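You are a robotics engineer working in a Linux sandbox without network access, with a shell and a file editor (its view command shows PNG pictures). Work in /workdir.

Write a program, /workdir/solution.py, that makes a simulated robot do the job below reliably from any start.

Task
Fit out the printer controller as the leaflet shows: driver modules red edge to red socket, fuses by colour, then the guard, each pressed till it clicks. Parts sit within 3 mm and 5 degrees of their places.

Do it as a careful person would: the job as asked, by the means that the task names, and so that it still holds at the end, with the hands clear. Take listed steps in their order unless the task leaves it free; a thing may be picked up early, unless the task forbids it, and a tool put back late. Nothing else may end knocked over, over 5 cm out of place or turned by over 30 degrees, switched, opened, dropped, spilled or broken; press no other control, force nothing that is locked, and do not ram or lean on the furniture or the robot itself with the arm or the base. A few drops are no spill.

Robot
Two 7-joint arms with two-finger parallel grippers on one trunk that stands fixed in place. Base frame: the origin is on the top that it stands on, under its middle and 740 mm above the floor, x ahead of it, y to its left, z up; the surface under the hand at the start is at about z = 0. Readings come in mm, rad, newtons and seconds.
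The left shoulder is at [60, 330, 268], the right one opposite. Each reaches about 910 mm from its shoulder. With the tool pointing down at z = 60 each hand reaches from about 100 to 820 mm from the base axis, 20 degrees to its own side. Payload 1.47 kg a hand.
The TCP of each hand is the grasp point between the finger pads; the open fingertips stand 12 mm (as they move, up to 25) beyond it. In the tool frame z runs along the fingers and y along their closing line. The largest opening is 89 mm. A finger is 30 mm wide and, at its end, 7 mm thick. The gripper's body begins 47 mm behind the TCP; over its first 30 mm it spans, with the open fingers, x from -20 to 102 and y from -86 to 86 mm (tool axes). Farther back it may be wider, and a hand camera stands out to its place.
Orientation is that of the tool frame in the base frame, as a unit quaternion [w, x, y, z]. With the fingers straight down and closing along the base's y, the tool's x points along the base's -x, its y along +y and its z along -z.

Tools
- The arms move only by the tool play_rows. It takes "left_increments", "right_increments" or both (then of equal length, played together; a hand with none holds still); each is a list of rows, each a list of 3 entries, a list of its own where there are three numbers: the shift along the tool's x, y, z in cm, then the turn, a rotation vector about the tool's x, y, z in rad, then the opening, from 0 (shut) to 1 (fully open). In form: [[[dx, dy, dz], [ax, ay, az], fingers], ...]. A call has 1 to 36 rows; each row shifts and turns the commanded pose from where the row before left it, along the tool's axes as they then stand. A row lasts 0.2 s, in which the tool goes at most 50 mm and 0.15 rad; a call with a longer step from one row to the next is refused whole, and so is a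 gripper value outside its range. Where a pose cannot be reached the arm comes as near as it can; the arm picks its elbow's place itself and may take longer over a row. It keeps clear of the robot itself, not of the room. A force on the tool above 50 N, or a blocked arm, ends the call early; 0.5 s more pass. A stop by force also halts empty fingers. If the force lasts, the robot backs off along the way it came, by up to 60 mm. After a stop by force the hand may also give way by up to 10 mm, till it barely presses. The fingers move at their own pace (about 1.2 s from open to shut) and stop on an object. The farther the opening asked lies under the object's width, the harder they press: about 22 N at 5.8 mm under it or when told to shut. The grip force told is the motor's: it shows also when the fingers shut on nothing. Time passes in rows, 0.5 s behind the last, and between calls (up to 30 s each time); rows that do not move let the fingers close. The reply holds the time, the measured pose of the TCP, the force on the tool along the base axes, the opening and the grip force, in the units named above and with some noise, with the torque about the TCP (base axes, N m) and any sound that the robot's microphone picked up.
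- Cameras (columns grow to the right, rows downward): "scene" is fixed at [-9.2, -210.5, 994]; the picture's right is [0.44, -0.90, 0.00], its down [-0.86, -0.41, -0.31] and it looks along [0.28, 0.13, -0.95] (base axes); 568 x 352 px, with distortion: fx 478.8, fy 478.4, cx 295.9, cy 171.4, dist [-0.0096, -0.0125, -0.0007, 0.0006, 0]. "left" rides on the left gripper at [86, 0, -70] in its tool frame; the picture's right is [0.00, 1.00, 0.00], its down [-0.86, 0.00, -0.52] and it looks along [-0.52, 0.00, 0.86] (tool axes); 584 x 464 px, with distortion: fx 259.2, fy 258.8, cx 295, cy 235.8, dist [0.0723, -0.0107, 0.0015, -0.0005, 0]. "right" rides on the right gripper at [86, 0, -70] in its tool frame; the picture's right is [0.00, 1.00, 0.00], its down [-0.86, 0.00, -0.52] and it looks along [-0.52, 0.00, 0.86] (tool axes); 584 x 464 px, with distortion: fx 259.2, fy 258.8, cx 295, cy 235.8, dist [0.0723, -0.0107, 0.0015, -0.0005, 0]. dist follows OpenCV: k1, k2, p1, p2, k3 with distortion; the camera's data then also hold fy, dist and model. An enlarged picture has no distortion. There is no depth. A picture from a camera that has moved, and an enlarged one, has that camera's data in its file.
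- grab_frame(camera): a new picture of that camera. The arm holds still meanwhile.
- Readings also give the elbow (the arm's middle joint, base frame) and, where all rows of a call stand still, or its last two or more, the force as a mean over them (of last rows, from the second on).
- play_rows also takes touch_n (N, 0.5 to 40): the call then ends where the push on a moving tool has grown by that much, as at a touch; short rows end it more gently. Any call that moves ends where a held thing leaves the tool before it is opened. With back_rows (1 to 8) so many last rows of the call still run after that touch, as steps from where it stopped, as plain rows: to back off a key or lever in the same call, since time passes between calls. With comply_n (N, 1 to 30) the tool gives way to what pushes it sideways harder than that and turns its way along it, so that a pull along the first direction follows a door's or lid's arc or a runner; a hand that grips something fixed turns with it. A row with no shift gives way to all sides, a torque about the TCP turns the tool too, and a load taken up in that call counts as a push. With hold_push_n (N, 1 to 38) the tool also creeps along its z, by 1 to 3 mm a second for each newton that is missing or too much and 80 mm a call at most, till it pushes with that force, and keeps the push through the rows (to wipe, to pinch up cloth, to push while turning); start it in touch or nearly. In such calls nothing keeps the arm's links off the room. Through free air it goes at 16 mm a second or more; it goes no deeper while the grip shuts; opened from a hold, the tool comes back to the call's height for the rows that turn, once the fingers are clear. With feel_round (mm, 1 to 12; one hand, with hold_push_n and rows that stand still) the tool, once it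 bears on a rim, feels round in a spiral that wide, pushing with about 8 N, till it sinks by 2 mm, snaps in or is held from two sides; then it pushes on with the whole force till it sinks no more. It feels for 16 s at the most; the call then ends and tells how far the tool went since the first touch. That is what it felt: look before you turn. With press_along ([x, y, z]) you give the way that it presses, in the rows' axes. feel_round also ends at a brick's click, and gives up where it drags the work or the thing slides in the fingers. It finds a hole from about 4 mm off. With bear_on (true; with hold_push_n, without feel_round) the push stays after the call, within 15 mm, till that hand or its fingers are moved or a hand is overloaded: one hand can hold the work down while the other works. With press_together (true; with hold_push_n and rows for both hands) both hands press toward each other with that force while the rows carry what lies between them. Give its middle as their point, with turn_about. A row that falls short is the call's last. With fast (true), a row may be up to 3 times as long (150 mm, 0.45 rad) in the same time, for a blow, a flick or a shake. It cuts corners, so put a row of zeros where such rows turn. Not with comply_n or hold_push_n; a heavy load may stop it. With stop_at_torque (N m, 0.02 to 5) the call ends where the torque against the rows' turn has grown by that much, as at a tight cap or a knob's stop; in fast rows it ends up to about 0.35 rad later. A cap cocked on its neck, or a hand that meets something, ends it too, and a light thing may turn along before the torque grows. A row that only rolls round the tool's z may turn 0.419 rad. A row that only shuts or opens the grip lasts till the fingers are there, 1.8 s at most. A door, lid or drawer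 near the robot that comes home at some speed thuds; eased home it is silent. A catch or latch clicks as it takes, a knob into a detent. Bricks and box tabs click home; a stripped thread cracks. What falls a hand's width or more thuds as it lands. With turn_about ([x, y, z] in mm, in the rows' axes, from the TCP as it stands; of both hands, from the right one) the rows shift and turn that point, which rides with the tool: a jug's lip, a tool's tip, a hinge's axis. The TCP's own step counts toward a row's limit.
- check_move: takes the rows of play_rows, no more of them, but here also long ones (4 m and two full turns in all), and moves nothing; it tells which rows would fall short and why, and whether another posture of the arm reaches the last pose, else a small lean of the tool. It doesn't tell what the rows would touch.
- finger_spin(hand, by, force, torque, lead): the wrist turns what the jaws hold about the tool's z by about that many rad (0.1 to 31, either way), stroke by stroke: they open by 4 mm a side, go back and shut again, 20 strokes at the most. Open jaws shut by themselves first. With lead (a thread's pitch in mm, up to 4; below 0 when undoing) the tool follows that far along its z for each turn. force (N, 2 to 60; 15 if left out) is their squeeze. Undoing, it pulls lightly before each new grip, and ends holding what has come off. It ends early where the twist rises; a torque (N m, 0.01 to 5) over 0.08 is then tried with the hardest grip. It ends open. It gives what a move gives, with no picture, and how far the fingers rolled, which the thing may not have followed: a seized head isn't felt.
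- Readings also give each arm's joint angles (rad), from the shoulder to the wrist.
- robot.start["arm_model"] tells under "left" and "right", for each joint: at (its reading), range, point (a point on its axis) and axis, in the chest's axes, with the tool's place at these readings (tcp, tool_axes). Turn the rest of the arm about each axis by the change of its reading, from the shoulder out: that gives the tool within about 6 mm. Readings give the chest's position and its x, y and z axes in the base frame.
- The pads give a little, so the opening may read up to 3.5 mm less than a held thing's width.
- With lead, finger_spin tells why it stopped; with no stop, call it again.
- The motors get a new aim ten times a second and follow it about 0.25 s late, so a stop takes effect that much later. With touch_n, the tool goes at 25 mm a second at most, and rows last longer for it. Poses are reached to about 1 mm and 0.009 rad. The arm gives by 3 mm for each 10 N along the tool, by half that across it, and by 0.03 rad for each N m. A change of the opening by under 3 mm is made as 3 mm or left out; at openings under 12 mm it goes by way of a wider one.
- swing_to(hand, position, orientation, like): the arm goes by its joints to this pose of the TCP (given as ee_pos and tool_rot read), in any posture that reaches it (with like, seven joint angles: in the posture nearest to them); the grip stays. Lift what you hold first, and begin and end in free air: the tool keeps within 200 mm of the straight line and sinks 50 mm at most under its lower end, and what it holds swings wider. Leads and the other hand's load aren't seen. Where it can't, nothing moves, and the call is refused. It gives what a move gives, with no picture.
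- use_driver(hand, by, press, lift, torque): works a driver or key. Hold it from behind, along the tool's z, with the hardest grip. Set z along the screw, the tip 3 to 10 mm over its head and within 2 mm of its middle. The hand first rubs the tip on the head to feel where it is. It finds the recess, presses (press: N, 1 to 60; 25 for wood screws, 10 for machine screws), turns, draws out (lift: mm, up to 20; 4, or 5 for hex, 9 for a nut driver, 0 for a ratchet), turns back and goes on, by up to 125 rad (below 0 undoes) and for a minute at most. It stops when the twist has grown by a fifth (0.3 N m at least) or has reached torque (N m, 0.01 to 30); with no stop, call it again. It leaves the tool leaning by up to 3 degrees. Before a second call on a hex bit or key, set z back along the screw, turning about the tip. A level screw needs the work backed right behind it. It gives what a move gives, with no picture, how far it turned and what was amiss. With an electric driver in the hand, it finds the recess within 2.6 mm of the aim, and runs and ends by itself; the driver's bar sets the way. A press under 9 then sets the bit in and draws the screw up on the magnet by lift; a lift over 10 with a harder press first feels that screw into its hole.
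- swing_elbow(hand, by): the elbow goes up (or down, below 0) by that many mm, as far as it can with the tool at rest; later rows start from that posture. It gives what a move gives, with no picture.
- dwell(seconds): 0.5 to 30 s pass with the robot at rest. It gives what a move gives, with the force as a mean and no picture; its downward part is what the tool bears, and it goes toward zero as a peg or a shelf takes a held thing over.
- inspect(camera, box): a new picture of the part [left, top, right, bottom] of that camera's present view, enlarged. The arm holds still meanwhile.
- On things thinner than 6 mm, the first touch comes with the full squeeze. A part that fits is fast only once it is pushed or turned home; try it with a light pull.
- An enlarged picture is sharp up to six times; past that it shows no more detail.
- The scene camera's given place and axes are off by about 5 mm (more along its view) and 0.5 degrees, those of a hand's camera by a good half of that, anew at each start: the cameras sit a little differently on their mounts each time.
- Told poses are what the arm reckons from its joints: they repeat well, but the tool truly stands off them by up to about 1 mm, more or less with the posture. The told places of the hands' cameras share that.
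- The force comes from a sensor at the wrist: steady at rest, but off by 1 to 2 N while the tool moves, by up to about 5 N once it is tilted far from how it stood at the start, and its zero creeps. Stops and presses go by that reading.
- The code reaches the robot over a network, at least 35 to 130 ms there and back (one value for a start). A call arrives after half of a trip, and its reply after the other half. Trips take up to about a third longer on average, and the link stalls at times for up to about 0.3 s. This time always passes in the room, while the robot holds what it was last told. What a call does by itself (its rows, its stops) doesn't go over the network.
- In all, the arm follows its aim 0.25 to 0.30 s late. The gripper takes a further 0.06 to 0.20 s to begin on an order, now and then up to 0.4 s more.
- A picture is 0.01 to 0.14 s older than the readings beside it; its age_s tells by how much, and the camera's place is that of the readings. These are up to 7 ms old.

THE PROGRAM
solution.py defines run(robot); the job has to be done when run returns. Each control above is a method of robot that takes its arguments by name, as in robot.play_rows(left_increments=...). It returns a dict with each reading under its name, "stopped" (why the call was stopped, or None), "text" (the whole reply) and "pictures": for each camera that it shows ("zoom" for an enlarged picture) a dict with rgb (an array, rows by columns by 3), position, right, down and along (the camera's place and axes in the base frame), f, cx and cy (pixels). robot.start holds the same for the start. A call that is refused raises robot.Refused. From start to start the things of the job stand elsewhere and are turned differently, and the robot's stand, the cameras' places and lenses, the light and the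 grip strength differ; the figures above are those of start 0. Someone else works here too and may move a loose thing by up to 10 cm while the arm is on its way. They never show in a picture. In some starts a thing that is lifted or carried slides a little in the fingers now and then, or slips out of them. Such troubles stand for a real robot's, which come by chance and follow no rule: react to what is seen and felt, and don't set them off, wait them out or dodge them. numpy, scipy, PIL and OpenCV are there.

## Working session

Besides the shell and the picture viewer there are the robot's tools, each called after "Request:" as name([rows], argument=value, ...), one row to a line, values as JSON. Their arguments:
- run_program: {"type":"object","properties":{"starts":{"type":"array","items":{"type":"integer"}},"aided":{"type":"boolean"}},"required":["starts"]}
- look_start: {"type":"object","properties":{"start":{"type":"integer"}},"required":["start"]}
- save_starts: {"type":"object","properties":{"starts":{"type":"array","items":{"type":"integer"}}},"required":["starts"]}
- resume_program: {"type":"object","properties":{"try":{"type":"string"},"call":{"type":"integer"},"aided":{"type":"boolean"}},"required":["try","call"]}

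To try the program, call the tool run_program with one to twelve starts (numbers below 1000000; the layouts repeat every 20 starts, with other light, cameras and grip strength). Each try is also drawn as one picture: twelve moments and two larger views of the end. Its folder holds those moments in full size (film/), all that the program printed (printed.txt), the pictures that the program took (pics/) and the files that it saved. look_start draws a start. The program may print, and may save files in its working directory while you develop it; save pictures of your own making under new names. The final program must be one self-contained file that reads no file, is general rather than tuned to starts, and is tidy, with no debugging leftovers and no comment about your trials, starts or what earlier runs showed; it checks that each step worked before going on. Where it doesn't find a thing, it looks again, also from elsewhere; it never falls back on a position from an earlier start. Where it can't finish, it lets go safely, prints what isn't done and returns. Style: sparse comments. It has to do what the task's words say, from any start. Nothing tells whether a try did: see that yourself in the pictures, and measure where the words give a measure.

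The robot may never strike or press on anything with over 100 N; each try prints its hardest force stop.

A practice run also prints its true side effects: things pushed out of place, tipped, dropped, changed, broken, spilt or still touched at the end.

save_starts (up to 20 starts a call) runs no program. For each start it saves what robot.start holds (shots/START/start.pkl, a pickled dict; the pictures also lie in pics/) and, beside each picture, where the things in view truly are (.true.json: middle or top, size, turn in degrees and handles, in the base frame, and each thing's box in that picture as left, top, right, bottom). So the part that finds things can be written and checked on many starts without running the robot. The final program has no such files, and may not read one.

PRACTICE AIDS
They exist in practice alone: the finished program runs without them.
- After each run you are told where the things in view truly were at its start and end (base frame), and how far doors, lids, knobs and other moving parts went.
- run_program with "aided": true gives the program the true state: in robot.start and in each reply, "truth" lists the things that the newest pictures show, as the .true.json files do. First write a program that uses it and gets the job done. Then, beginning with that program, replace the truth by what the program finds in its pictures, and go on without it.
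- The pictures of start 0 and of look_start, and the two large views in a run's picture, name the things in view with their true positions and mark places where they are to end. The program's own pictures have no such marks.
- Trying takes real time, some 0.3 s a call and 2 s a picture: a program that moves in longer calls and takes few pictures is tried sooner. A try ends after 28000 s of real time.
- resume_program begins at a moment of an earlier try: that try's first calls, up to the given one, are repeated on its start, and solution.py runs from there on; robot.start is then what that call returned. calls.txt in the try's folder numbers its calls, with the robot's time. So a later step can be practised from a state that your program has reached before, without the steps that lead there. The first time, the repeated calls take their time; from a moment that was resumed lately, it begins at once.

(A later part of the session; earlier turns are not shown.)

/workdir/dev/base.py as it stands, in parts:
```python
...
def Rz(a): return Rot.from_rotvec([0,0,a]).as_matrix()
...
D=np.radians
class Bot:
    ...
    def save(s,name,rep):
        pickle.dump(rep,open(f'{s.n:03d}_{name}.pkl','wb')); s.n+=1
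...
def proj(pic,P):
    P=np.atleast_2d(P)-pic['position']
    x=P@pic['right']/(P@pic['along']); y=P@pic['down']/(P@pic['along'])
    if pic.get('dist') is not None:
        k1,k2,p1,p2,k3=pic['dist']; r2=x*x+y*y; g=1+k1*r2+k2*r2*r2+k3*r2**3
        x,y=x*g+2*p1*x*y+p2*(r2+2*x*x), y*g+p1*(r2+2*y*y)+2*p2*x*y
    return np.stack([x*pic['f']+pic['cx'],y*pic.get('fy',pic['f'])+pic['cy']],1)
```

Request:
run_program(starts=[0], aided=true)

```text
start 0: the program ran to its end; ended at 107 s after 99 calls; force stops 0; side effects: none; picture: runs/004_start0/film.png
truly, at the start (base frame, mm): printer controller middle [304.0, -179.0, 40.0], turned -81.0 degrees; blue driver module middle [270.0, 28.0, 16.0], turned -145.0 degrees; blue driver module middle [219.0, -19.0, 16.0], turned -37.0 degrees; blue driver module middle [305.0, -15.0, 22.0], turned -90.0 degrees; gold driver module middle [233.0, 91.0, 11.0], turned 90.0 degrees; red blade fuse middle [315.0, 7.0, 11.0], turned 146.0 degrees; blue blade fuse middle [345.0, 45.0, 20.0], turned -90.0 degrees; board guard middle [275.0, -443.0, 20.0], turned -51.0 degrees; controller leaflet middle [499.0, -207.0, 133.0], turned -92.0 degrees; module board middle [290.0, 15.0, 10.0], turned -90.0 degrees; guard board middle [310.0, -415.0, 5.0], turned -87.0 degrees
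truly, at the end (base frame, mm): printer controller middle [304.0, -179.0, 40.0], turned -81.0 degrees; blue driver module middle [270.0, 28.0, 16.0], turned -145.0 degrees; blue driver module middle [219.0, -19.0, 16.0], turned -37.0 degrees; blue driver module middle [305.0, -15.0, 22.0], turned -90.0 degrees; gold driver module middle [233.0, 91.0, 11.0], turned 90.0 degrees; red blade fuse middle [315.0, 7.0, 11.0], turned 146.0 degrees; blue blade fuse middle [345.0, 45.0, 20.0], turned -90.0 degrees; board guard middle [275.0, -443.0, 20.0], turned -51.0 degrees; module board middle [290.0, 15.0, 10.0], turned -90.0 degrees; controller leaflet middle [499.0, -207.0, 133.0], turned -92.0 degrees; guard board middle [310.0, -415.0, 5.0], turned -87.0 degrees
t 53.4 q [1.117, -0.347, -0.185, 2.843, -0.106, 0.644, -2.115]
move left [233.   75.9  84.9] err [ 0.6 -0.5  0.4] [ 0.001 -0.     0.   ] t 56.4 q [0.878, -0.178, 0.15, 2.667, -0.091, 0.803, -0.48]
move left [235.   90.6  86.4] err [-0.4  0.3  0.3] [-0.002  0.004  0.002] t 59.3 q [0.75, -0.34, 0.208, 2.834, 0.12, 0.644, 0.679]
move left [312.9   7.   86.4] err [-0.1 -0.3  0.4] [ 0.    -0.006 -0.004] t 64.4 q [0.901, 0.04, 0.009, 2.449, -0.005, 0.648, -2.232]
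move left [315.   -8.1  84.9] err [ 1.1  0.1 -0.1] [-0.006  0.004  0.006] t 67.5 q [1.073, 0.169, -0.112, 2.262, -0.098, 0.855, -0.534]
move left [317.    6.6  86.4] err [-0.8  0.3 -0.5] [ 0.008 -0.005 -0.004] t 70.2 q [1.075, 0.052, -0.171, 2.436, 0.002, 0.656, 0.724]
move left [342.9  45.   95.4] err [ 0.3  0.  -0.1] [-0.006  0.004  0.   ] t 75.2 q [0.902, -0.005, -0.115, 2.471, 0.01, 0.674, -2.363]
move left [345.   29.9  93.9] err [ 0.4 -0.4 -0.3] [ 0.001 -0.003  0.007] t 78.2 q [1.098, 0.12, -0.237, 2.302, -0.117, 0.859, -0.623]
move left [347.   44.6  95.4] err [-0.2  0.1 -0.1] [ 0.002  0.004 -0.006] t 80.9 q [1.056, 0.005, -0.274, 2.459, 0.005, 0.681, 0.6]
move left [290.  -13.  128.2] err [-0.2 -0.4  1. ] [-0.    -0.006 -0.001] t 83.6 q [1.131, -0.044, -0.148, 2.4, -0.014, 0.782, -0.579]
move left [324.9  15.  126.4] err [ 0.1  0.2 -1.1] [-0.001  0.002 -0.002] t 86.6 q [1.011, 0.265, -0.337, 2.033, 0.415, 1.316, -2.679]
move left [300. 200. 300.] err [-0.6  0.8 -0.5] [ 0.    -0.004  0.006] t 88.5 q [0.864, -0.756, -0.26, 2.445, -0.18, 1.436, -2.436]
move right [ 309.9 -443.   136.4] err [-0.2  0.2 -0.1] [-0.003  0.002 -0.003] t 90.1 q [1.328, -1.154, -1.356, 2.335, -0.853, 1.883, -2.578]
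move right [ 265.4 -416.7  138.2] err [ 0.1 -0.7  0.2] [ 0.005 -0.006  0.002] t 93.0 q [0.569, -1.332, -0.937, 2.896, -0.901, 1.473, -1.55]
move right [ 250. -300.  300.] err [0.3 0.8 0.5] [-0.002  0.     0.006] t 95.8 q [1.201, -1.283, -0.487, 2.536, -0.482, 1.824, -2.224]
move left [220. 120. 200.] err [-1.2 -0.3  0.8] [-0.003  0.    -0.003] t 98.9 q [0.602, -0.759, 0.284, 2.73, 0.215, 1.157, -0.848]
move right [ 250. -300.  300.] err [ 1.3  0.7 -0.1] [0.    0.006 0.003] t 101.9 q [2.124, -1.772, -0.456, 2.424, -0.675, 2.386, -3.023]
move right [ 220.  -105.6  277.3] err [  17.5 -108.3   13.8] [-0.581  0.002 -0.004] t 103.3 q [2.047, -2.018, -0.496, 2.639, -0.78, 1.993, -3.056]
move left [220. 120. 200.] err [ 0.3  0.  -0.1] [-0.004  0.002  0.   ] t 106.5 q [0.976, -0.726, -0.054, 2.735, -0.037, 1.131, -2.19]
```

```bash
cd /workdir; ls runs/004_start0/*.pkl | xargs -n1 basename | tr '\n' ' '
```

```text
000_ctl.pkl 001_ctlz.pkl 002_ctlz.pkl 003_ctlz.pkl 004_ctlz.pkl 005_ctl.pkl 006_ctlz.pkl 007_ctlz.pkl 008_ctlz.pkl 009_ctlz.pkl 010_ctl.pkl 011_ctlz.pkl 012_ctlz.pkl 013_ctlz.pkl 014_ctlz.pkl 015_ctl.pkl 016_ctlz.pkl 017_ctlz.pkl 018_ctlz.pkl 019_ctlz.pkl 020_ctl.pkl 021_ctlz.pkl 022_ctlz.pkl 023_ctlz.pkl 024_ctlz.pkl 025_part.pkl 026_part.pkl 027_part.pkl 028_part.pkl 029_part.pkl 030_part.pkl 031_part.pkl 032_part.pkl 033_part.pkl 034_part.pkl 035_part.pkl 036_part.pkl 037_part.pkl 038_part.pkl 039_part.pkl 040_part.pkl 041_part.pkl 042_part.pkl 043_board.pkl 044_board.pkl 045_guard.pkl 046_handle.pkl 047_hole.pkl 048_hole.pkl 049_hole.pkl 050_hole.pkl 051_guard.pkl 052_handle.pkl 053_hole.pkl 054_hole.pkl 055_hole.pkl 056_hole.pkl 057_grip.pkl 058_grip.pkl 059_grip.pkl 060_grip.pkl 061_grip.pkl 062_own.pkl 
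```

```bash
cd /workdir; cat > dev/show.py <<'EOF'
import sys,glob,pickle,numpy as np
from PIL import Image,ImageDraw
def load(run,i):
    f=glob.glob(f'/workdir/runs/{run}*/{int(i):03d}_*.pkl')[0]; r=pickle.load(open(f,'rb'))
    p=list(r['pictures'].values())[0]; return r,p
def grid(ims,out,cols=3,scale=1,labels=None):
    ims=[Image.fromarray(i) if not isinstance(i,Image.Image) else i for i in ims]
    if scale!=1: ims=[i.resize((int(i.width*scale),int(i.height*scale)),Image.LANCZOS) for i in ims]
    w=max(i.width for i in ims);h=max(i.height for i in ims)
    W=Image.new('RGB',(w*min(cols,len(ims)),h*((len(ims)+cols-1)//cols)))
    for j,i in enumerate(ims):
        W.paste(i,(w*(j%cols),h*(j//cols)))
        if labels: ImageDraw.Draw(W).text((w*(j%cols)+3,h*(j//cols)+3),str(labels[j]),fill=(255,255,0))
    W.save(out)
if __name__=='__main__':
    grid([load(sys.argv[1],i)[1]['rgb'] for i in sys.argv[3:]],'/workdir/v/a.png',int(sys.argv[2]),labels=sys.argv[3:])
EOF
python3 dev/show.py 004 3 45 46 47 48 49 50 57 59 62
```

```text
(no output)
```

View /workdir/v/a.png

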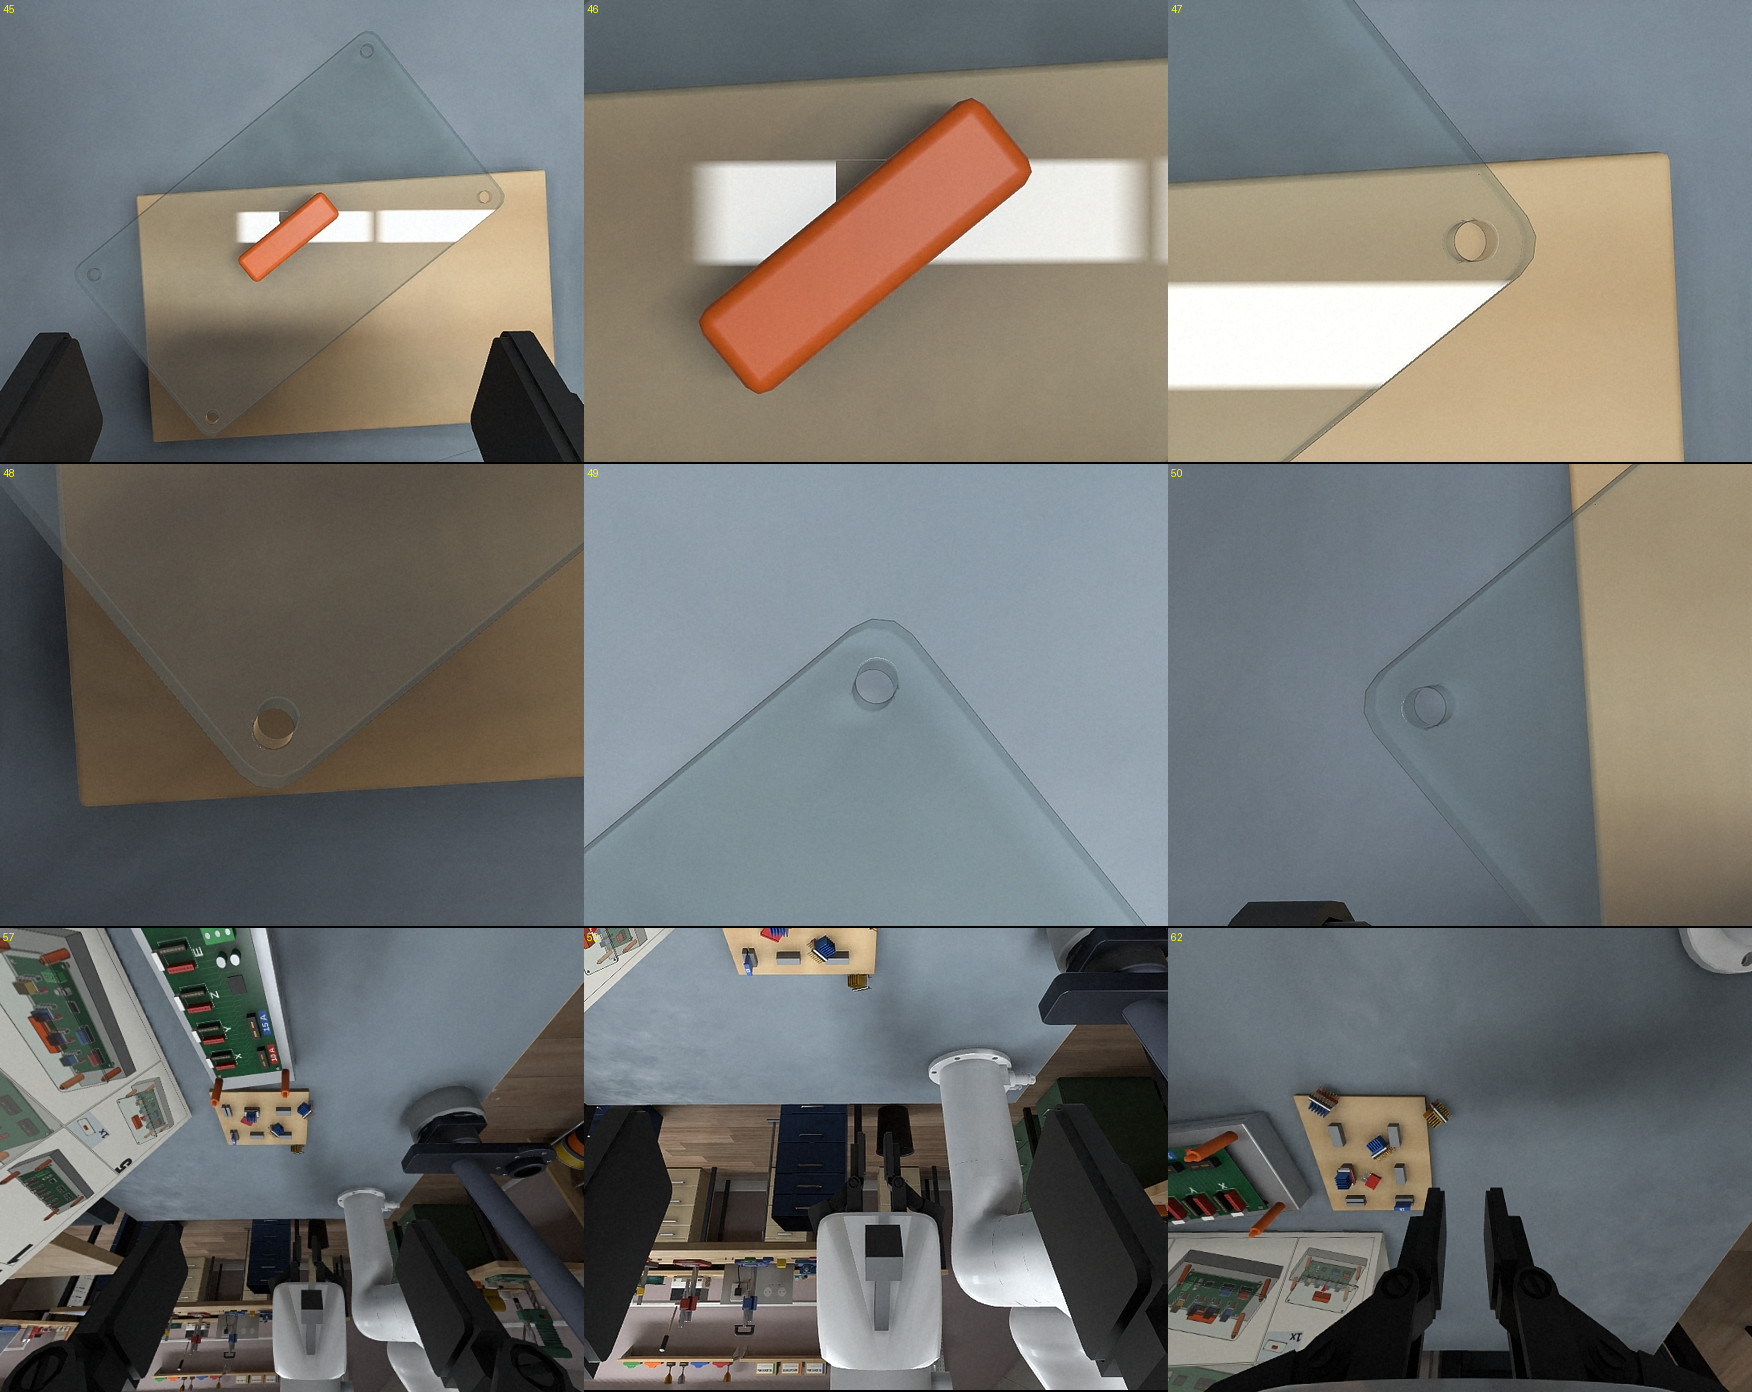

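```bash
cd /workdir; cat > dev/rect.py <<'EOF'
import sys; sys.path.insert(0,'/workdir/dev')
from base import *
from show import load,grid
def rect(pic,o,ex,ey,xr,yr,s,step=10):
    xs=np.arange(xr[0],xr[1],1/s); ys=np.arange(yr[1],yr[0],-1/s)
    X,Y=np.meshgrid(xs,ys); P=np.array(o)+X[...,None]*ex+Y[...,None]*ey
    u=proj(pic,P.reshape(-1,3)).reshape(*X.shape,2).astype(np.float32)
    im=cv2.remap(pic['rgb'],u[...,0],u[...,1],cv2.INTER_CUBIC)
    im=(255*(im/255.)**0.7).astype(np.uint8)
    for x in range(int(np.ceil(xr[0]/step))*step,int(xr[1]),step):
        c=int(round((x-xr[0])*s)); im[::3,c]=(255,255,0); cv2.putText(im,str(x),(c+2,12),0,.4,(255,255,0))
    for y in range(int(np.ceil(yr[0]/step))*step,int(yr[1]),step):
        c=min(im.shape[0]-1,int(round((yr[1]-y)*s))); im[c,::3]=(255,255,0); cv2.putText(im,str(y),(2,c-2),0,.4,(255,255,0))
    return im
if __name__=='__main__':
    R=Rz(D(-81))
    grid([rect(load('004',i)[1],[304,-179,36],R[:,0],R[:,1],(-110,110),(-65,65),6) for i in (5,15)],'/workdir/v/a.png',1)
EOF
python3 dev/rect.py
```

```text
(no output)
```

View /workdir/v/a.png

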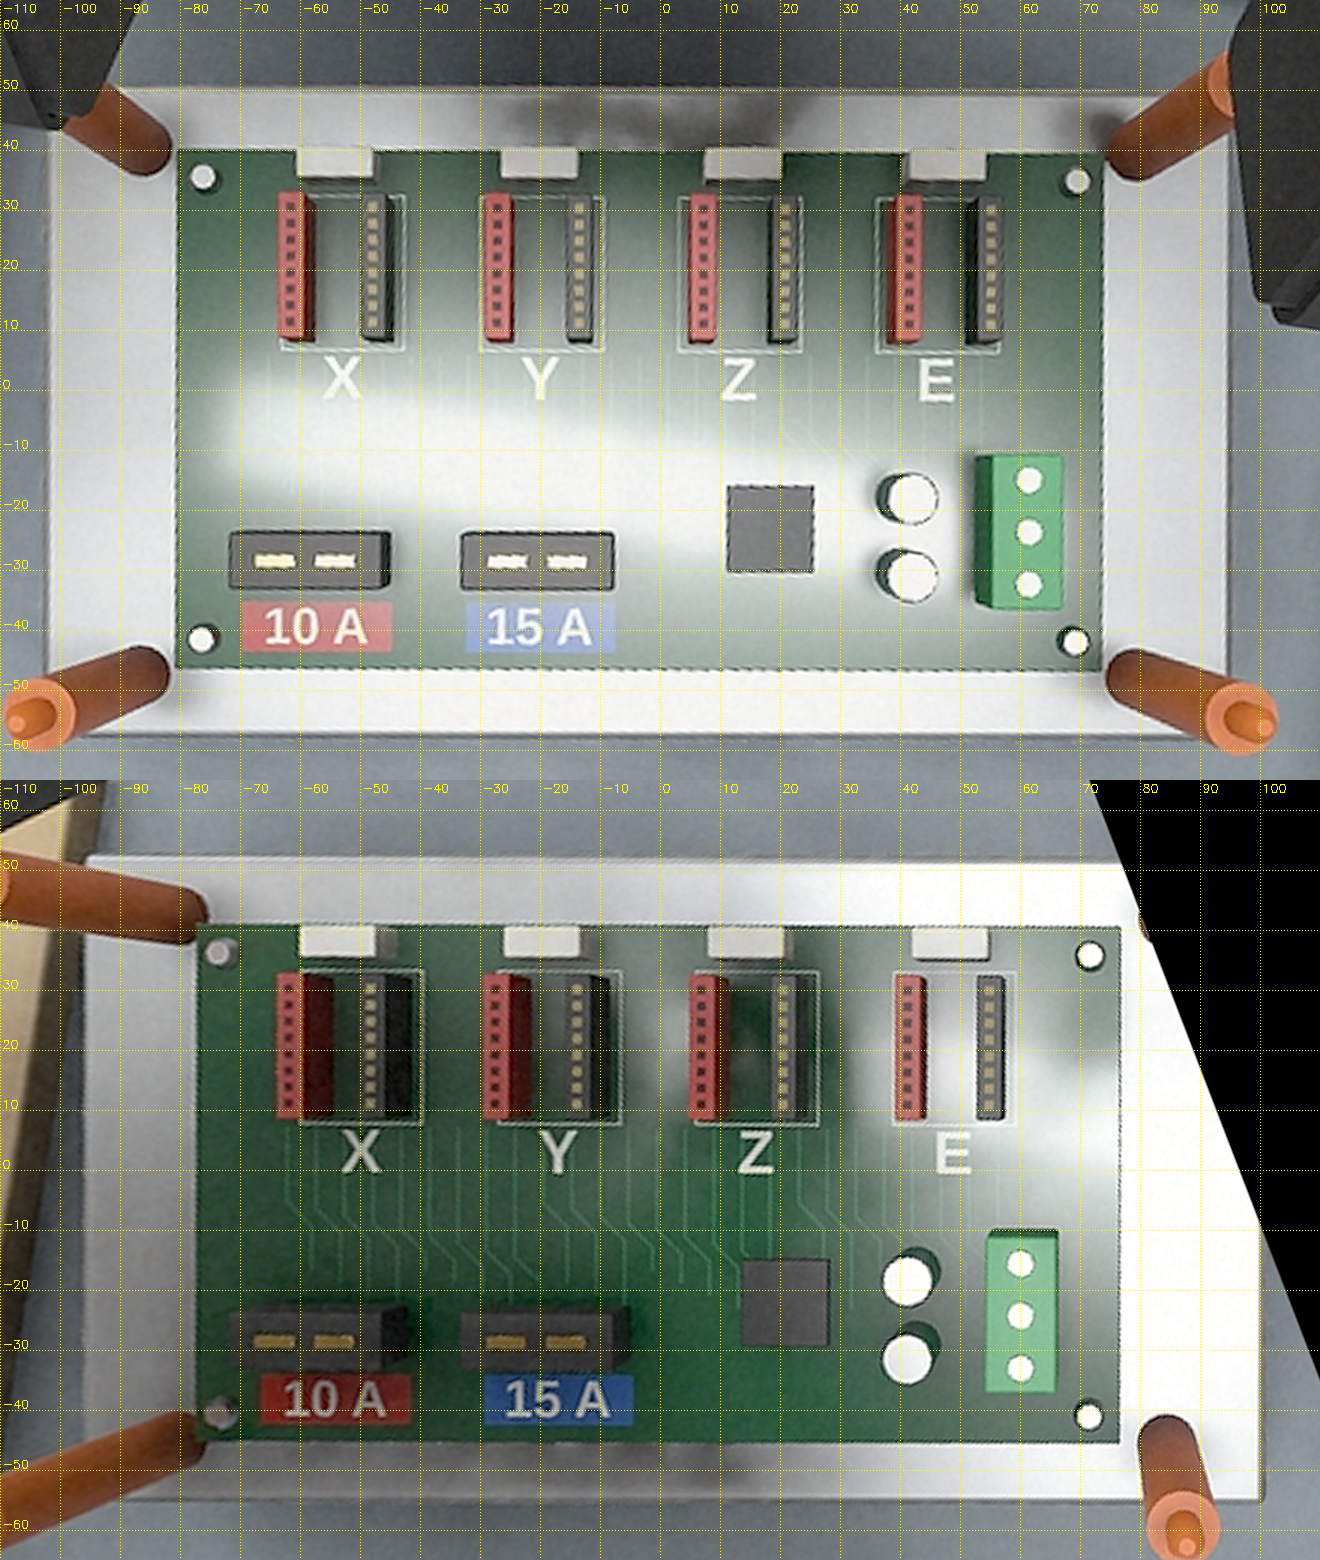

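```bash
cd /workdir; cat > dev/eng0.py <<'EOF'
import sys; sys.path.insert(0,'/workdir/dev')
from base import *
from show import load,grid
from scipy.optimize import least_squares
E3=np.eye(3)
def expm(v): return Rot.from_rotvec(v).as_matrix()
def hits(o,d,B):
    with np.errstate(divide='ignore',invalid='ignore'):
        inv=1/np.where(np.abs(d)<1e-9,1e-9,d)[:,None,:]
        a=(B[None,:,:3]-B[None,:,3:6]-o[:,None,:])*inv; b=(B[None,:,:3]+B[None,:,3:6]-o[:,None,:])*inv
    near=np.minimum(a,b).max(2); far=np.maximum(a,b).min(2)
    return np.where((near<=far)&(far>0),near,np.inf)
class M:
    def __init__(s,counts=None,sp=1.0):
        s.B=[];s.S=[];s.counts=counts or [];s.fixed=counts is not None;s.i=0;s.sp=sp
    def n(s,L):
        if not s.fixed: s.counts.append(max(1,int(round(L/s.sp))))
        s.i+=1; return s.counts[s.i-1]
    def line(s,c,t,h,n1,n2,r,m=0.0):
        n=s.n(2*h); h=max(h-m,0.01)
        for k in range(n): s.S.append([*(c+t*h*((2*k+1)/n-1)),*t,*n1,*n2,r,len(s.B)])
    def box(s,c,size,r=0.0,edges=True,bottom=True):
        c=np.array(c,float);h=np.array(size,float)/2
        if edges:
          for a in range(3):
            b,d=(a+1)%3,(a+2)%3
            for i in (-1,1):
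                for j in (-1,1):
                    n1,n2=E3[b]*i,E3[d]*j
                    if not bottom and min(n1[2],n2[2])<0: continue
                    s.line(c+n1*h[b]+n2*h[d],E3[a],h[a],n1,n2,r,0.3)
        s.B.append([*c,*h,r])
    def rect(s,c,w,l):
        c=np.array(c,float)
        for i in (-1,1):
            s.line(c+E3[1]*i*l/2,E3[0],w/2,E3[2],E3[2],0,0.2); s.line(c+E3[0]*i*w/2,E3[1],l/2,E3[2],E3[2],0,0.2)
    def ring(s,c,r,n=12):
        for a in np.arange(n)*2*np.pi/n:
            s.S.append([*(np.array(c)+r*np.array([np.cos(a),np.sin(a),0])),-np.sin(a),np.cos(a),0,0,0,1,0,0,1,0,-1])
    def done(s):
        s.B=np.array(s.B);s.S=np.array(s.S);return s
def points(m,c):
    S=m.S;P,T,N1,N2,r=S[:,:3],S[:,3:6],S[:,6:9],S[:,9:12],S[:,12:13]
    v=c-P; v/=np.linalg.norm(v,axis=1)[:,None]
    f1,f2=(v*N1).sum(1),(v*N2).sum(1)
    n=np.cross(T,v); n*=np.sign((n*(N1+N2)).sum(1))[:,None]; n/=np.linalg.norm(n,axis=1)[:,None]+1e-9
    n=np.where(((f1>0)&(f2>0))[:,None],(N1+N2)*0.7071,n)
    return P+r*(n-N1-N2),v,f1,f2
def visible(m,c):
    P,v,f1,f2=points(m,c); S=m.S
    ok=np.maximum(f1,f2)>0.1
    o=S[:,:3]+0.06*(S[:,6:9]+S[:,9:12])
    ok[ok]=~np.isfinite(hits(o[ok],v[ok],m.B)).any(1)
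    return ok
class View:
    def __init__(s,rep,pic,h):
        s.rgb=pic['rgb']; s.f,s.cx,s.cy=pic['f'],pic['cx'],pic['cy']
        s.p=np.array(pic['position']); u,_,vt=np.linalg.svd(np.stack([pic['right'],pic['down'],pic['along']],1)); s.R=u@vt
        s.im=cv2.GaussianBlur(np.sqrt(s.rgb.astype(np.float32)/255),(0,0),0.8); s.rep=rep; s.h=h
    def pose(s,cal): return s.R@expm(cal[3:]), s.p+s.R@cal[:3]
    def proj(s,P,cal):
        R,p=s.pose(cal); Q=(P-p)@R
        return Q[:,:2]/Q[:,2:]*s.f+[s.cx,s.cy]
def match(v,m,R,t,cal,mm,thr=0.012):
    c=R.T@(v.pose(cal)[1]-t); ok=visible(m,c); idx=np.where(ok)[0]
    P=points(m,c)[0][idx]@R.T+t; u=v.proj(P,cal); d=v.proj(P+m.S[idx,3:6]@R.T,cal)-u
    sc=v.f/np.linalg.norm(c); L=max(2,int(round(mm*sc))); ln=np.linalg.norm(d,axis=1); d/=ln[:,None]; n=d[:,::-1]*[-1,1]
    H,W=v.im.shape[:2]; k=(u[:,0]>L+2)&(u[:,0]<W-L-3)&(u[:,1]>L+2)&(u[:,1]<H-L-3)&(ln>0.3*sc)
    idx,u,d,n=idx[k],u[k],d[k],n[k]
    if len(idx)==0: return idx,u,n
    ks=np.arange(-L-2,L+3); pr=0
    for a in (-.25*sc,0,.25*sc):
        g=(u[:,None]+ks[None,:,None]*n[:,None]+a*d[:,None]).astype(np.float32)
        pr=pr+cv2.remap(v.im,g[...,0],g[...,1],cv2.INTER_LINEAR)/3
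    g=np.linalg.norm(pr[:,2:]-pr[:,:-2],axis=2)/2
    pk=(g[:,1:-1]>=g[:,2:])&(g[:,1:-1]>g[:,:-2])
    sc_=np.minimum(g[:,1:-1],0.06)*pk*np.exp(-(ks[2:-2]/L)**2*1.5)
    j=sc_.argmax(1); a=np.arange(len(j)); g0,g1,g2=g[a,j],g[a,j+1],g[a,j+2]
    off=ks[2:-2][j]+0.5*(g0-g2)/np.minimum(g0-2*g1+g2,-1e-6)
    k=(g1>thr)&pk[a,j]
    return idx[k],(u+off[:,None]*n)[k],n[k]
def draw(v,m,R,t,cal,up=2,mt=None):
    c=R.T@(v.pose(cal)[1]-t); ok=visible(m,c); u=v.proj(points(m,c)[0][ok]@R.T+t,cal)
    im=cv2.resize((255*(v.rgb/255.)**0.7).astype(np.uint8),None,fx=up,fy=up,interpolation=cv2.INTER_CUBIC)
    for x,y in (u+.5)*up-.5:
        if abs(x)<5000 and abs(y)<5000: cv2.circle(im,(int(round(x)),int(round(y))),1,(0,255,255),-1)
    return im
def joint(build,par,free,sets,cal,fitcal,sched,sp=1.0):
    """sets: list of [R,t,views]"""
    for mm in sched:
        m=build(par,M(sp=sp)); counts=m.counts
        obs=[[match(v,m,R,t,cal,mm) for v in vs] for R,t,vs in sets]
        def unpack(x):
            p=dict(par); 
            for i,k in enumerate(free): p[k]=par[k]+x[i]
            x=x[len(free):]; c=cal+(x[:6]*[1,1,1,.01,.01,.01] if fitcal else 0); x=x[6:]
            return p,c,[(expm(x[6*i+3:6*i+6]*.01)@s[0],s[1]+x[6*i:6*i+3]) for i,s in enumerate(sets)]
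        cache={}
        def res(x):
            p,c,ps=unpack(x); key=tuple(x[:len(free)])
            if key not in cache: cache[key]=build(p,M(list(counts),sp))
            mo=cache[key]; out=[]
            for (R,t),s,ob in zip(ps,sets,obs):
                for v,(idx,u,n) in zip(s[2],ob):
                    cc=R.T@(v.pose(c)[1]-t)
                    out.append(((v.proj(points(mo,cc)[0][idx]@R.T+t,c)-u)*n).sum(1)*np.linalg.norm(cc)/v.f)
            return np.concatenate(out+[x*0.02])
        r=least_squares(res,np.zeros(len(free)+6+6*len(sets)),loss='cauchy',f_scale=mm/3,max_nfev=6)
        par,cal,ps=unpack(r.x)
        for s,(R,t) in zip(sets,ps): s[0],s[1]=R,t
        print(mm,len(r.fun),'med',np.median(np.abs(r.fun)).round(3),'cal',cal[:3].round(2),np.degrees(cal[3:]).round(3))
    return par,cal
EOF
cat > dev/m_ctl.py <<'EOF'
from eng0 import *
def ctl(p,m):
    z=0
    m.box([0,0,-.8],[p['L'],p['W'],1.6],0,bottom=False)
    m.box([0,0,-p['zb']-15],[200,110,30],0,edges=False)
    for i in range(4):
        x=p['x0']+(i-1.5)*p['px']
        for s in (-1,1):
            m.box([x+s*p['row']/2,p['ys'],p['hs']/2],[p['sw'],p['sl'],p['hs']],0.2,bottom=False)
            for k in range(8): m.rect([x+s*p['row']/2,p['ys']+(k-3.5)*p['pitch'],p['hs']+.02],p['hole'],p['hole'])
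        m.box([x,p['yc'],p['hc']/2],[p['cw'],p['cl'],p['hc']],0.4,bottom=False)
    for x in (p['xf1'],p['xf2']):
        m.box([x,p['yf'],p['hf']/2],[p['fl'],p['fw'],p['hf']],0.5,bottom=False)
        for s in (-1,1): m.rect([x+s*p['slot']/2,p['yf'],p['hf']+.02],p['sa'],p['sb'])
        m.rect([x,p['yl'],.02],p['ll'],p['lw'])
    m.box([p['xk'],p['yk'],p['hk']/2],[p['wk'],p['wk'],p['hk']],0.2,bottom=False)
    m.box([p['xt'],p['yt'],p['ht']/2],[p['wt'],p['lt'],p['ht']],0.5,bottom=False)
    for y in (-12,-24): m.box([43,y,5],[8,8,10],0,edges=False)
    for i in (-1,1):
        for j in (-1,1): m.box([83*i,44*j,15],[9,9,50],0,edges=False)
    return m.done()
par=dict(L=150,W=84,zb=8,x0=0,px=32,row=12.7,ys=22,hs=8.5,sw=3.8,sl=22.6,pitch=2.54,hole=1.3,yc=38,hc=7,cw=12,cl=5,xf1=-52,xf2=-16,yf=-24,hf=8,fl=24,fw=9,slot=9.3,sa=6,sb=2,yl=-35.5,ll=24,lw=8,xk=22,yk=-19,hk=1.5,wk=14,xt=60,yt=-19,ht=11,wt=11,lt=25)
if __name__=='__main__':
    V=[View(*load('004',i),'left') for i in range(25)]
    cal=np.zeros(6); sets=[]
    for g in range(5):
        s=[Rz(D(-81)),np.array([304,-179,41.]),V[5*g:5*g+1]]
        best=None
        m=ctl(par,M(sp=2))
        for dx in np.arange(-5,5.1,1):
            for dy in np.arange(-5,5.1,1):
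                n=len(match(V[5*g],m,s[0],s[1]+[dx,dy,0],cal,.5,0.03)[0])
                if best is None or n>best[0]: best=(n,dx,dy)
        print(best); s[1]=s[1]+[best[1],best[2],0]
        joint(ctl,par,[],[s],cal,False,[1.5,1,1,.7],2); s[2]=V[5*g:5*g+5]; sets.append(s); print(s[1])
    free=[k for k in par if k not in('zb','px')]
    par,_=joint(ctl,par,free,sets,cal,False,[1.2,1,.7,.5,.4],2)
    print({k:round(float(v),2) for k,v in par.items()})
    for s in sets: print(s[1].round(2),np.degrees(Rot.from_matrix(s[0]).as_rotvec()).round(2))
    m=ctl(par,M())
    grid([draw(V[i],m,*sets[i//5][:2],cal,1.5) for i in (1,4,17,18)],'/workdir/v/a.png',2)
    pickle.dump((par,[s[:2] for s in sets]),open('/workdir/dev/ctl.pkl','wb'))
EOF
cd dev; time python3 m_ctl.py
```

```text
(926, np.float64(-5.0), np.float64(3.0))
1.5 1101 med 0.177 cal [0. 0. 0.] [0. 0. 0.]
1 1079 med 0.127 cal [0. 0. 0.] [0. 0. 0.]
1 1081 med 0.11 cal [0. 0. 0.] [0. 0. 0.]
0.7 1081 med 0.106 cal [0. 0. 0.] [0. 0. 0.]
[ 298.47510491 -175.90401954   40.60179283]
(942, np.float64(-4.0), np.float64(3.0))
1.5 996 med 0.16 cal [0. 0. 0.] [0. 0. 0.]
1 992 med 0.118 cal [0. 0. 0.] [0. 0. 0.]
1 983 med 0.111 cal [0. 0. 0.] [0. 0. 0.]
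0.7 980 med 0.099 cal [0. 0. 0.] [0. 0. 0.]
[ 299.7879727  -176.1301639    43.11261966]
(1057, np.float64(-5.0), np.float64(-1.0))
1.5 1131 med 0.159 cal [0. 0. 0.] [0. 0. 0.]
1 1106 med 0.123 cal [0. 0. 0.] [0. 0. 0.]
1 1110 med 0.121 cal [0. 0. 0.] [0. 0. 0.]
0.7 1110 med 0.119 cal [0. 0. 0.] [0. 0. 0.]
[ 299.11835238 -180.08014317   42.0362318 ]
(1023, np.float64(-2.0), np.float64(-2.0))
1.5 1063 med 0.135 cal [0. 0. 0.] [0. 0. 0.]
1 1058 med 0.1 cal [0. 0. 0.] [0. 0. 0.]
1 1063 med 0.092 cal [0. 0. 0.] [0. 0. 0.]
0.7 1062 med 0.091 cal [0. 0. 0.] [0. 0. 0.]
[ 302.60681988 -180.85917933   42.13979644]
(1041, np.float64(-4.0), np.float64(4.0))
1.5 1128 med 0.172 cal [0. 0. 0.] [0. 0. 0.]
1 1110 med 0.136 cal [0. 0. 0.] [0. 0. 0.]
1 1110 med 0.135 cal [0. 0. 0.] [0. 0. 0.]
0.7 1110 med 0.134 cal [0. 0. 0.] [0. 0. 0.]
[ 300.22667247 -174.65985641   41.44586412]
1.2 15338 med 0.101 cal [0. 0. 0.] [0. 0. 0.]
1 15333 med 0.092 cal [0. 0. 0.] [0. 0. 0.]
0.7 15295 med 0.085 cal [0. 0. 0.] [0. 0. 0.]
0.5 15177 med 0.081 cal [0. 0. 0.] [0. 0. 0.]
0.4 15128 med 0.078 cal [0. 0. 0.] [0. 0. 0.]
{'L': 150.0, 'W': 84.04, 'zb': 8.0, 'x0': -0.09, 'px': 32.0, 'row': 12.68, 'ys': 22.03, 'hs': 8.77, 'sw': 3.97, 'sl': 22.56, 'pitch': 2.55, 'hole': 1.39, 'yc': 38.47, 'hc': 7.03, 'cw': 11.97, 'cl': 4.98, 'xf1': -52.07, 'xf2': -16.1, 'yf': -23.97, 'hf': 8.74, 'fl': 23.88, 'fw': 8.78, 'slot': 9.29, 'sa': 5.91, 'sb': 1.8, 'yl': -35.04, 'll': 24.24, 'lw': 8.21, 'xk': 20.91, 'yk': -18.97, 'hk': 1.65, 'wk': 13.75, 'xt': 59.39, 'yt': -18.99, 'ht': 11.46, 'wt': 11.02, 'lt': 23.97}
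[ 298.02 -176.55   41.33] [ -0.5    1.08 -80.94]
[ 299.82 -176.2    43.06] [  0.19   0.37 -81.21]
[ 299.31 -179.91   41.4 ] [ 3.000e-02  1.800e-01 -8.115e+01]
[ 302.41 -180.91   41.81] [ 4.000e-02  7.000e-02 -8.113e+01]
[ 300.22 -174.69   41.39] [  0.21   0.24 -81.13]
real	0m30.220s
user	0m36.425s
sys	0m0.288s
```

View /workdir/v/a.png

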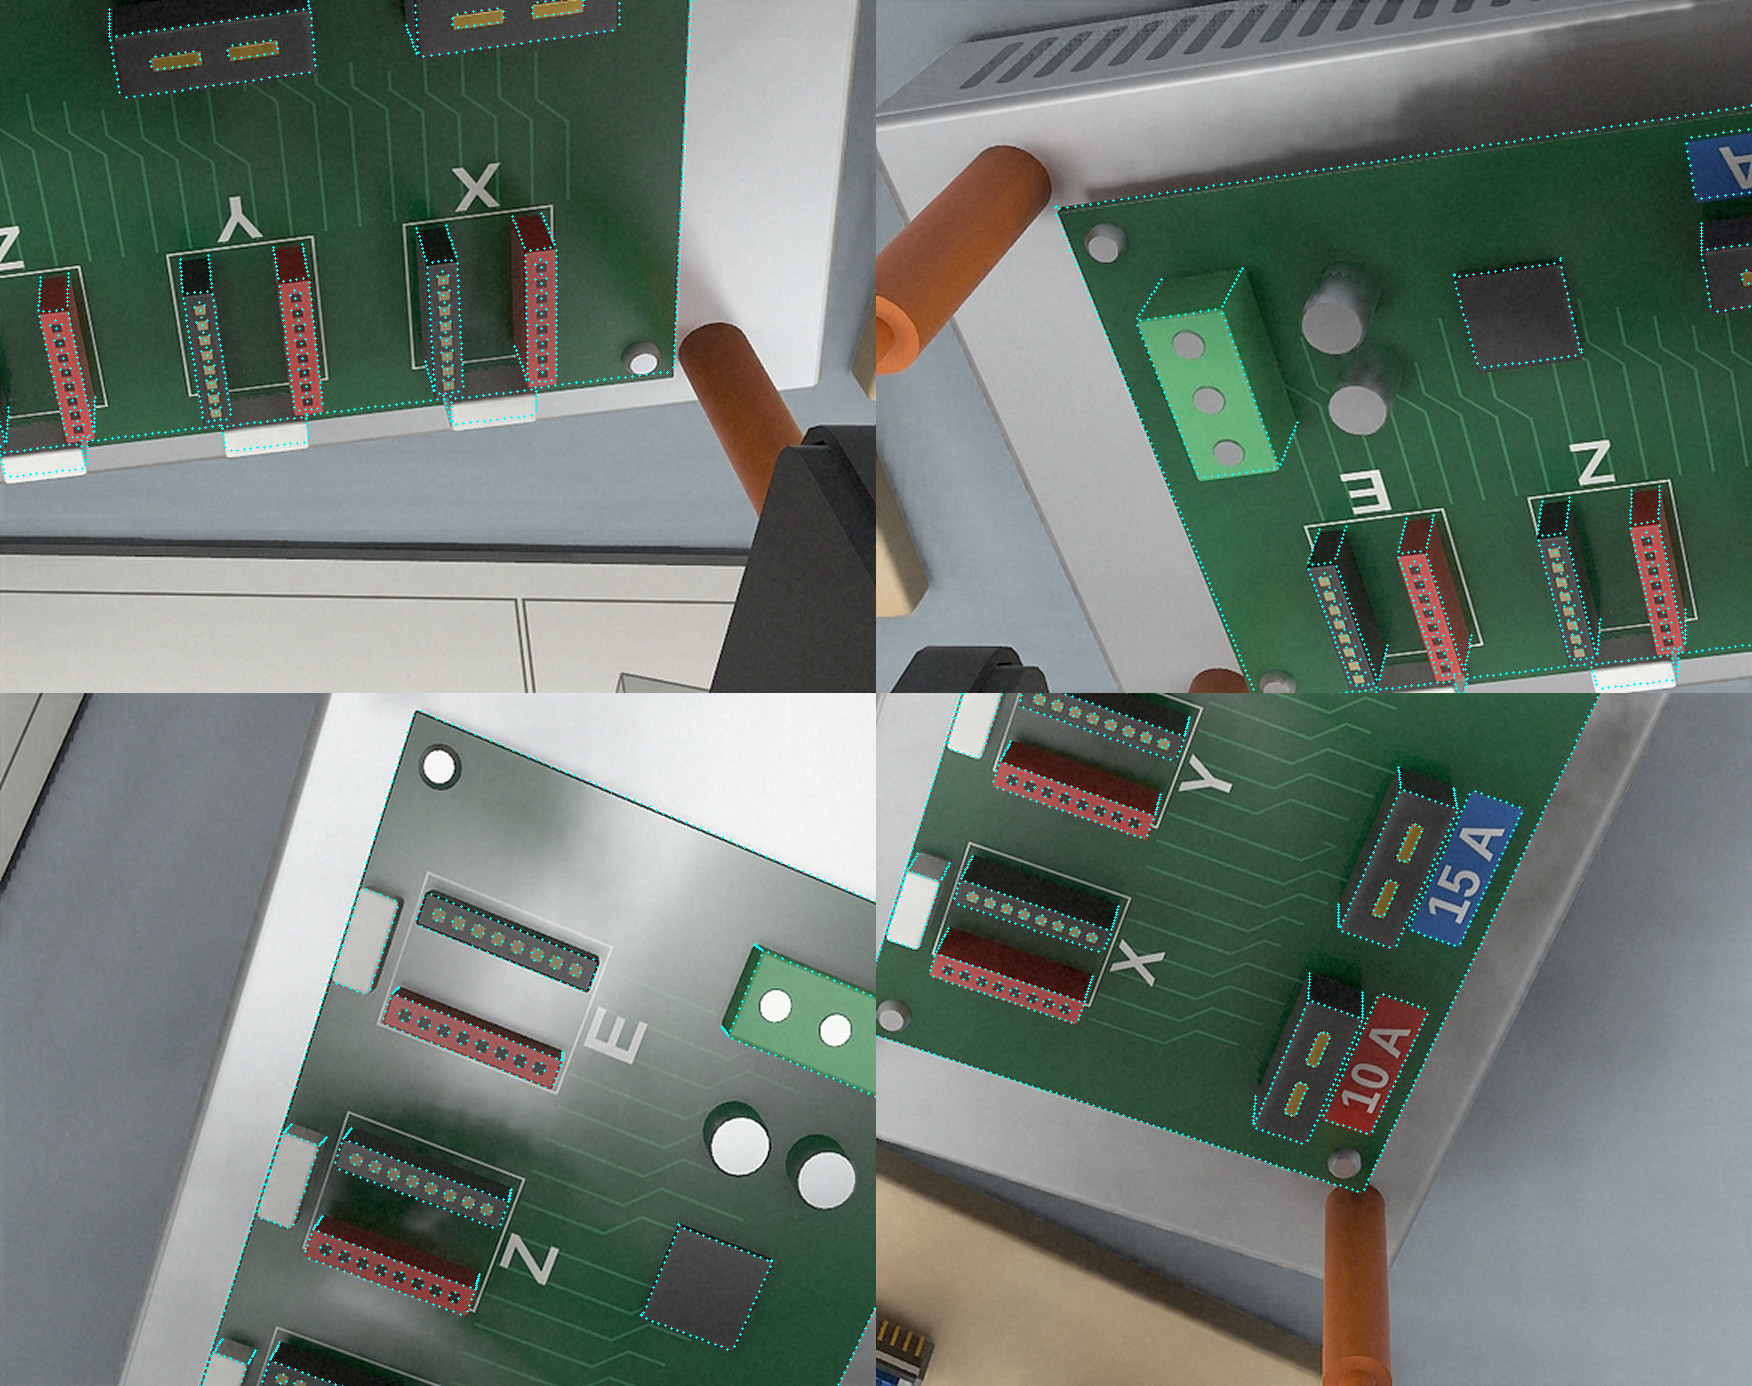

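```bash
cd /workdir/dev; cat > m_ctl2.py <<'EOF'
from m_ctl import *
V=[View(*load('004',i),'left') for i in range(25)]
par,ps=pickle.load(open('ctl.pkl','rb'))
par.update(x0=0,xf1=-52,xf2=-16,ys=22,yf=-24,ht=12,xt=59,hc=8,yc=38.5)
def handeye(groups):
    def res(x):
        out=[]
        for v,R,t in groups:
            Rc,pc=v.pose(x[:6]); Rw=Rc@v.R.T@R; tw=pc+Rc@v.R.T@(t-v.p)
            out+= [tw-x[6:9], Rot.from_matrix(Rw@(expm(x[9:])@Rz(D(-81))).T).as_rotvec()*100]
        return np.concatenate(out)
    r=least_squares(res,np.r_[np.zeros(6),304,-179,41,0,0,0]); print(r.fun.reshape(-1,6).round(2)); return r.x
x=handeye([(V[5*g],*ps[g]) for g in range(1,5)]); print(x.round(3))
cal=x[:6]; sets=[[expm(x[9:])@Rz(D(-81)),x[6:9].copy(),V[5*g:5*g+5]] for g in range(5)]
free=[k for k in par if k not in('zb','px')]
par,_=joint(ctl,par,free,sets,cal,False,[1,.7,.5,.4,.3],2)
print({k:round(float(v),2) for k,v in par.items()})
for s in sets: print(s[1].round(2),np.degrees(Rot.from_matrix(s[0]).as_rotvec()).round(2))
m=ctl(par,M())
for i,v in enumerate(V):
    R,t=sets[i//5][:2]; idx,u,n=match(v,m,R,t,cal,.5)
    r=((u-v.proj(points(m,R.T@(v.p-t))[0][idx]@R.T+t,cal))*n).sum(1)
    s=least_squares(lambda d:r-n@d,[0,0],loss='cauchy',f_scale=.3)
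    print(i,round(v.f),v.rgb.shape,s.x.round(2),np.median(abs(s.fun)).round(2),v.rep['pictures']['zoom']['age_s'],v.p, v.cx,v.cy)
one=[[*sets[1][:2],V]]
par,cal=joint(ctl,par,[],one,cal,True,[1,.7,.5,.4],2); print(one[0][1],np.degrees(Rot.from_matrix(one[0][0]).as_rotvec()).round(2))
pickle.dump((par,cal,one[0][:2]),open('ctl2.pkl','wb'))
EOF
python3 m_ctl2.py
```

```text
[[ 0.04  0.13  0.18 -0.02  0.05 -0.02]
 [ 0.   -0.03 -0.01 -0.01  0.02 -0.03]
 [-0.01  0.02 -0.14  0.03 -0.03  0.04]
 [-0.03 -0.11 -0.03 -0.   -0.03  0.01]]
[-6.07000e-01  1.78000e+00  2.83800e+00 -2.00000e-03 -3.00000e-03
  3.00000e-03  3.02008e+02 -1.77672e+02  4.00970e+01  3.00000e-03
  0.00000e+00 -7.00000e-03]
1 15264 med 0.086 cal [-0.61  1.78  2.84] [-0.099 -0.177  0.199]
0.7 15477 med 0.079 cal [-0.61  1.78  2.84] [-0.099 -0.177  0.199]
0.5 15394 med 0.077 cal [-0.61  1.78  2.84] [-0.099 -0.177  0.199]
0.4 15419 med 0.075 cal [-0.61  1.78  2.84] [-0.099 -0.177  0.199]
0.3 15499 med 0.074 cal [-0.61  1.78  2.84] [-0.099 -0.177  0.199]
{'L': 150.01, 'W': 84.03, 'zb': 8.0, 'x0': -0.07, 'px': 32.0, 'row': 12.68, 'ys': 22.01, 'hs': 8.84, 'sw': 3.98, 'sl': 22.58, 'pitch': 2.55, 'hole': 1.39, 'yc': 38.51, 'hc': 7.02, 'cw': 11.96, 'cl': 5.07, 'xf1': -52.06, 'xf2': -16.05, 'yf': -24.01, 'hf': 8.64, 'fl': 23.87, 'fw': 8.75, 'slot': 9.3, 'sa': 5.92, 'sb': 1.81, 'yl': -35.02, 'll': 24.26, 'lw': 8.17, 'xk': 20.94, 'yk': -19.01, 'hk': 1.69, 'wk': 13.74, 'xt': 59.41, 'yt': -19.06, 'ht': 11.45, 'wt': 11.01, 'lt': 23.98}
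[ 301.96 -177.7    40.32] [ 2.000e-02  5.000e-02 -8.148e+01]
[ 302.05 -177.52   40.28] [ 5.000e-02  1.900e-01 -8.141e+01]
[ 302.03 -177.68   40.06] [ 7.00e-02  2.30e-01 -8.14e+01]
[ 302.02 -177.65   40.  ] [  0.1    0.16 -81.38]
[ 302.04 -177.78   39.97] [  0.1    0.11 -81.41]
0 498 (462, 584, 3) [ 0.89 -0.4 ] 0.91 0.052 [ 187.2 -178.5  217.2] 293.5 209.0
1 1039 (462, 584, 3) [ 0.03 -1.17] 0.25 0.046 [ 187.2 -178.4  217. ] 67.7 111.3
2 1042 (462, 584, 3) [-0.2   0.86] 0.29 0.039 [ 187.3 -178.4  217.4] 481.3 59.4
3 1036 (462, 584, 3) [-0.25  0.5 ] 0.3 0.033 [ 187.5 -178.5  217.8] 80.0 321.3
4 1035 (462, 584, 3) [ 0.02 -0.53] 0.32 0.026 [ 187.5 -178.5  217.9] 542.1 258.0
5 498 (462, 584, 3) [-0.11 -0.17] 0.14 0.031 [ 288.  -176.5  265.8] 294.4 209.0
6 1040 (462, 584, 3) [0.08 0.08] 0.16 0.047 [ 288.  -176.5  265.8] 75.4 99.4
7 1044 (462, 584, 3) [-0.06  0.1 ] 0.16 0.051 [ 287.9 -176.6  265.8] 485.5 35.4
8 1037 (462, 584, 3) [0.15 0.11] 0.2 0.044 [ 287.8 -176.6  265.8] 111.1 329.4
9 1035 (462, 584, 3) [0.32 0.38] 0.25 0.038 [ 287.8 -176.6  265.7] 518.8 262.1
10 498 (462, 584, 3) [-0.12 -0.32] 0.16 0.045 [ 239.6 -268.4  216.3] 316.0 216.3
11 1043 (462, 584, 3) [-0.01  0.13] 0.15 0.029 [ 239.5 -268.4  216.3] 299.7 8.0
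12 1035 (462, 584, 3) [0.07 0.02] 0.14 0.022 [ 239.3 -268.5  216.3] 596.3 281.9
13 1040 (462, 584, 3) [-0.08  0.04] 0.17 0.049 [ 239.3 -268.5  216.3] 114.5 119.3
14 1043 (462, 584, 3) [0.17 0.61] 0.27 0.032 [ 239.2 -268.5  216.4] 402.5 445.2
15 496 (462, 584, 3) [-0.27 -0.14] 0.17 0.029 [ 331.5 -247.6  250.6] 313.2 239.3
16 1039 (462, 584, 3) [ 0.29 -0.02] 0.26 0.032 [ 331.4 -247.7  250.6] 507.9 111.3
17 1045 (462, 584, 3) [0.02 0.1 ] 0.16 0.026 [ 331.4 -247.7  250.6] 383.0 493.1
18 1042 (462, 584, 3) [0.09 0.26] 0.25 0.052 [ 331.3 -247.7  250.6] 303.6 39.6
19 1040 (462, 584, 3) [ 0.13 -0.06] 0.17 0.023 [ 331.3 -247.8  250.5] 145.9 401.0
20 496 (462, 584, 3) [-0.25 -0.27] 0.19 0.052 [ 212.6 -111.7  216.7] 280.0 213.6
21 1035 (462, 584, 3) [0.2 0.1] 0.23 0.045 [ 212.5 -111.8  216.7] 14.0 269.9
22 1043 (462, 584, 3) [0.15 0.09] 0.22 0.029 [ 212.4 -111.9  216.7] 319.7 4.1
23 1042 (462, 584, 3) [0.39 0.57] 0.28 0.022 [ 212.4 -112.   216.7] 200.9 433.2
24 1039 (462, 584, 3) [0.05 0.06] 0.25 0.026 [ 212.3 -112.   216.7] 500.1 123.3
1 15306 med 0.096 cal [0.12 1.77 2.92] [-0.095 -0.379  0.586]
0.7 15433 med 0.088 cal [0.17 1.74 2.93] [-0.1   -0.392  0.605]
0.5 15474 med 0.087 cal [0.17 1.73 2.93] [-0.101 -0.393  0.597]
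0.4 15485 med 0.086 cal [0.16 1.73 2.92] [-0.102 -0.389  0.589]
[ 302.02506611 -177.74827355   40.00769509] [ 7.000e-02  2.000e-01 -8.182e+01]
```

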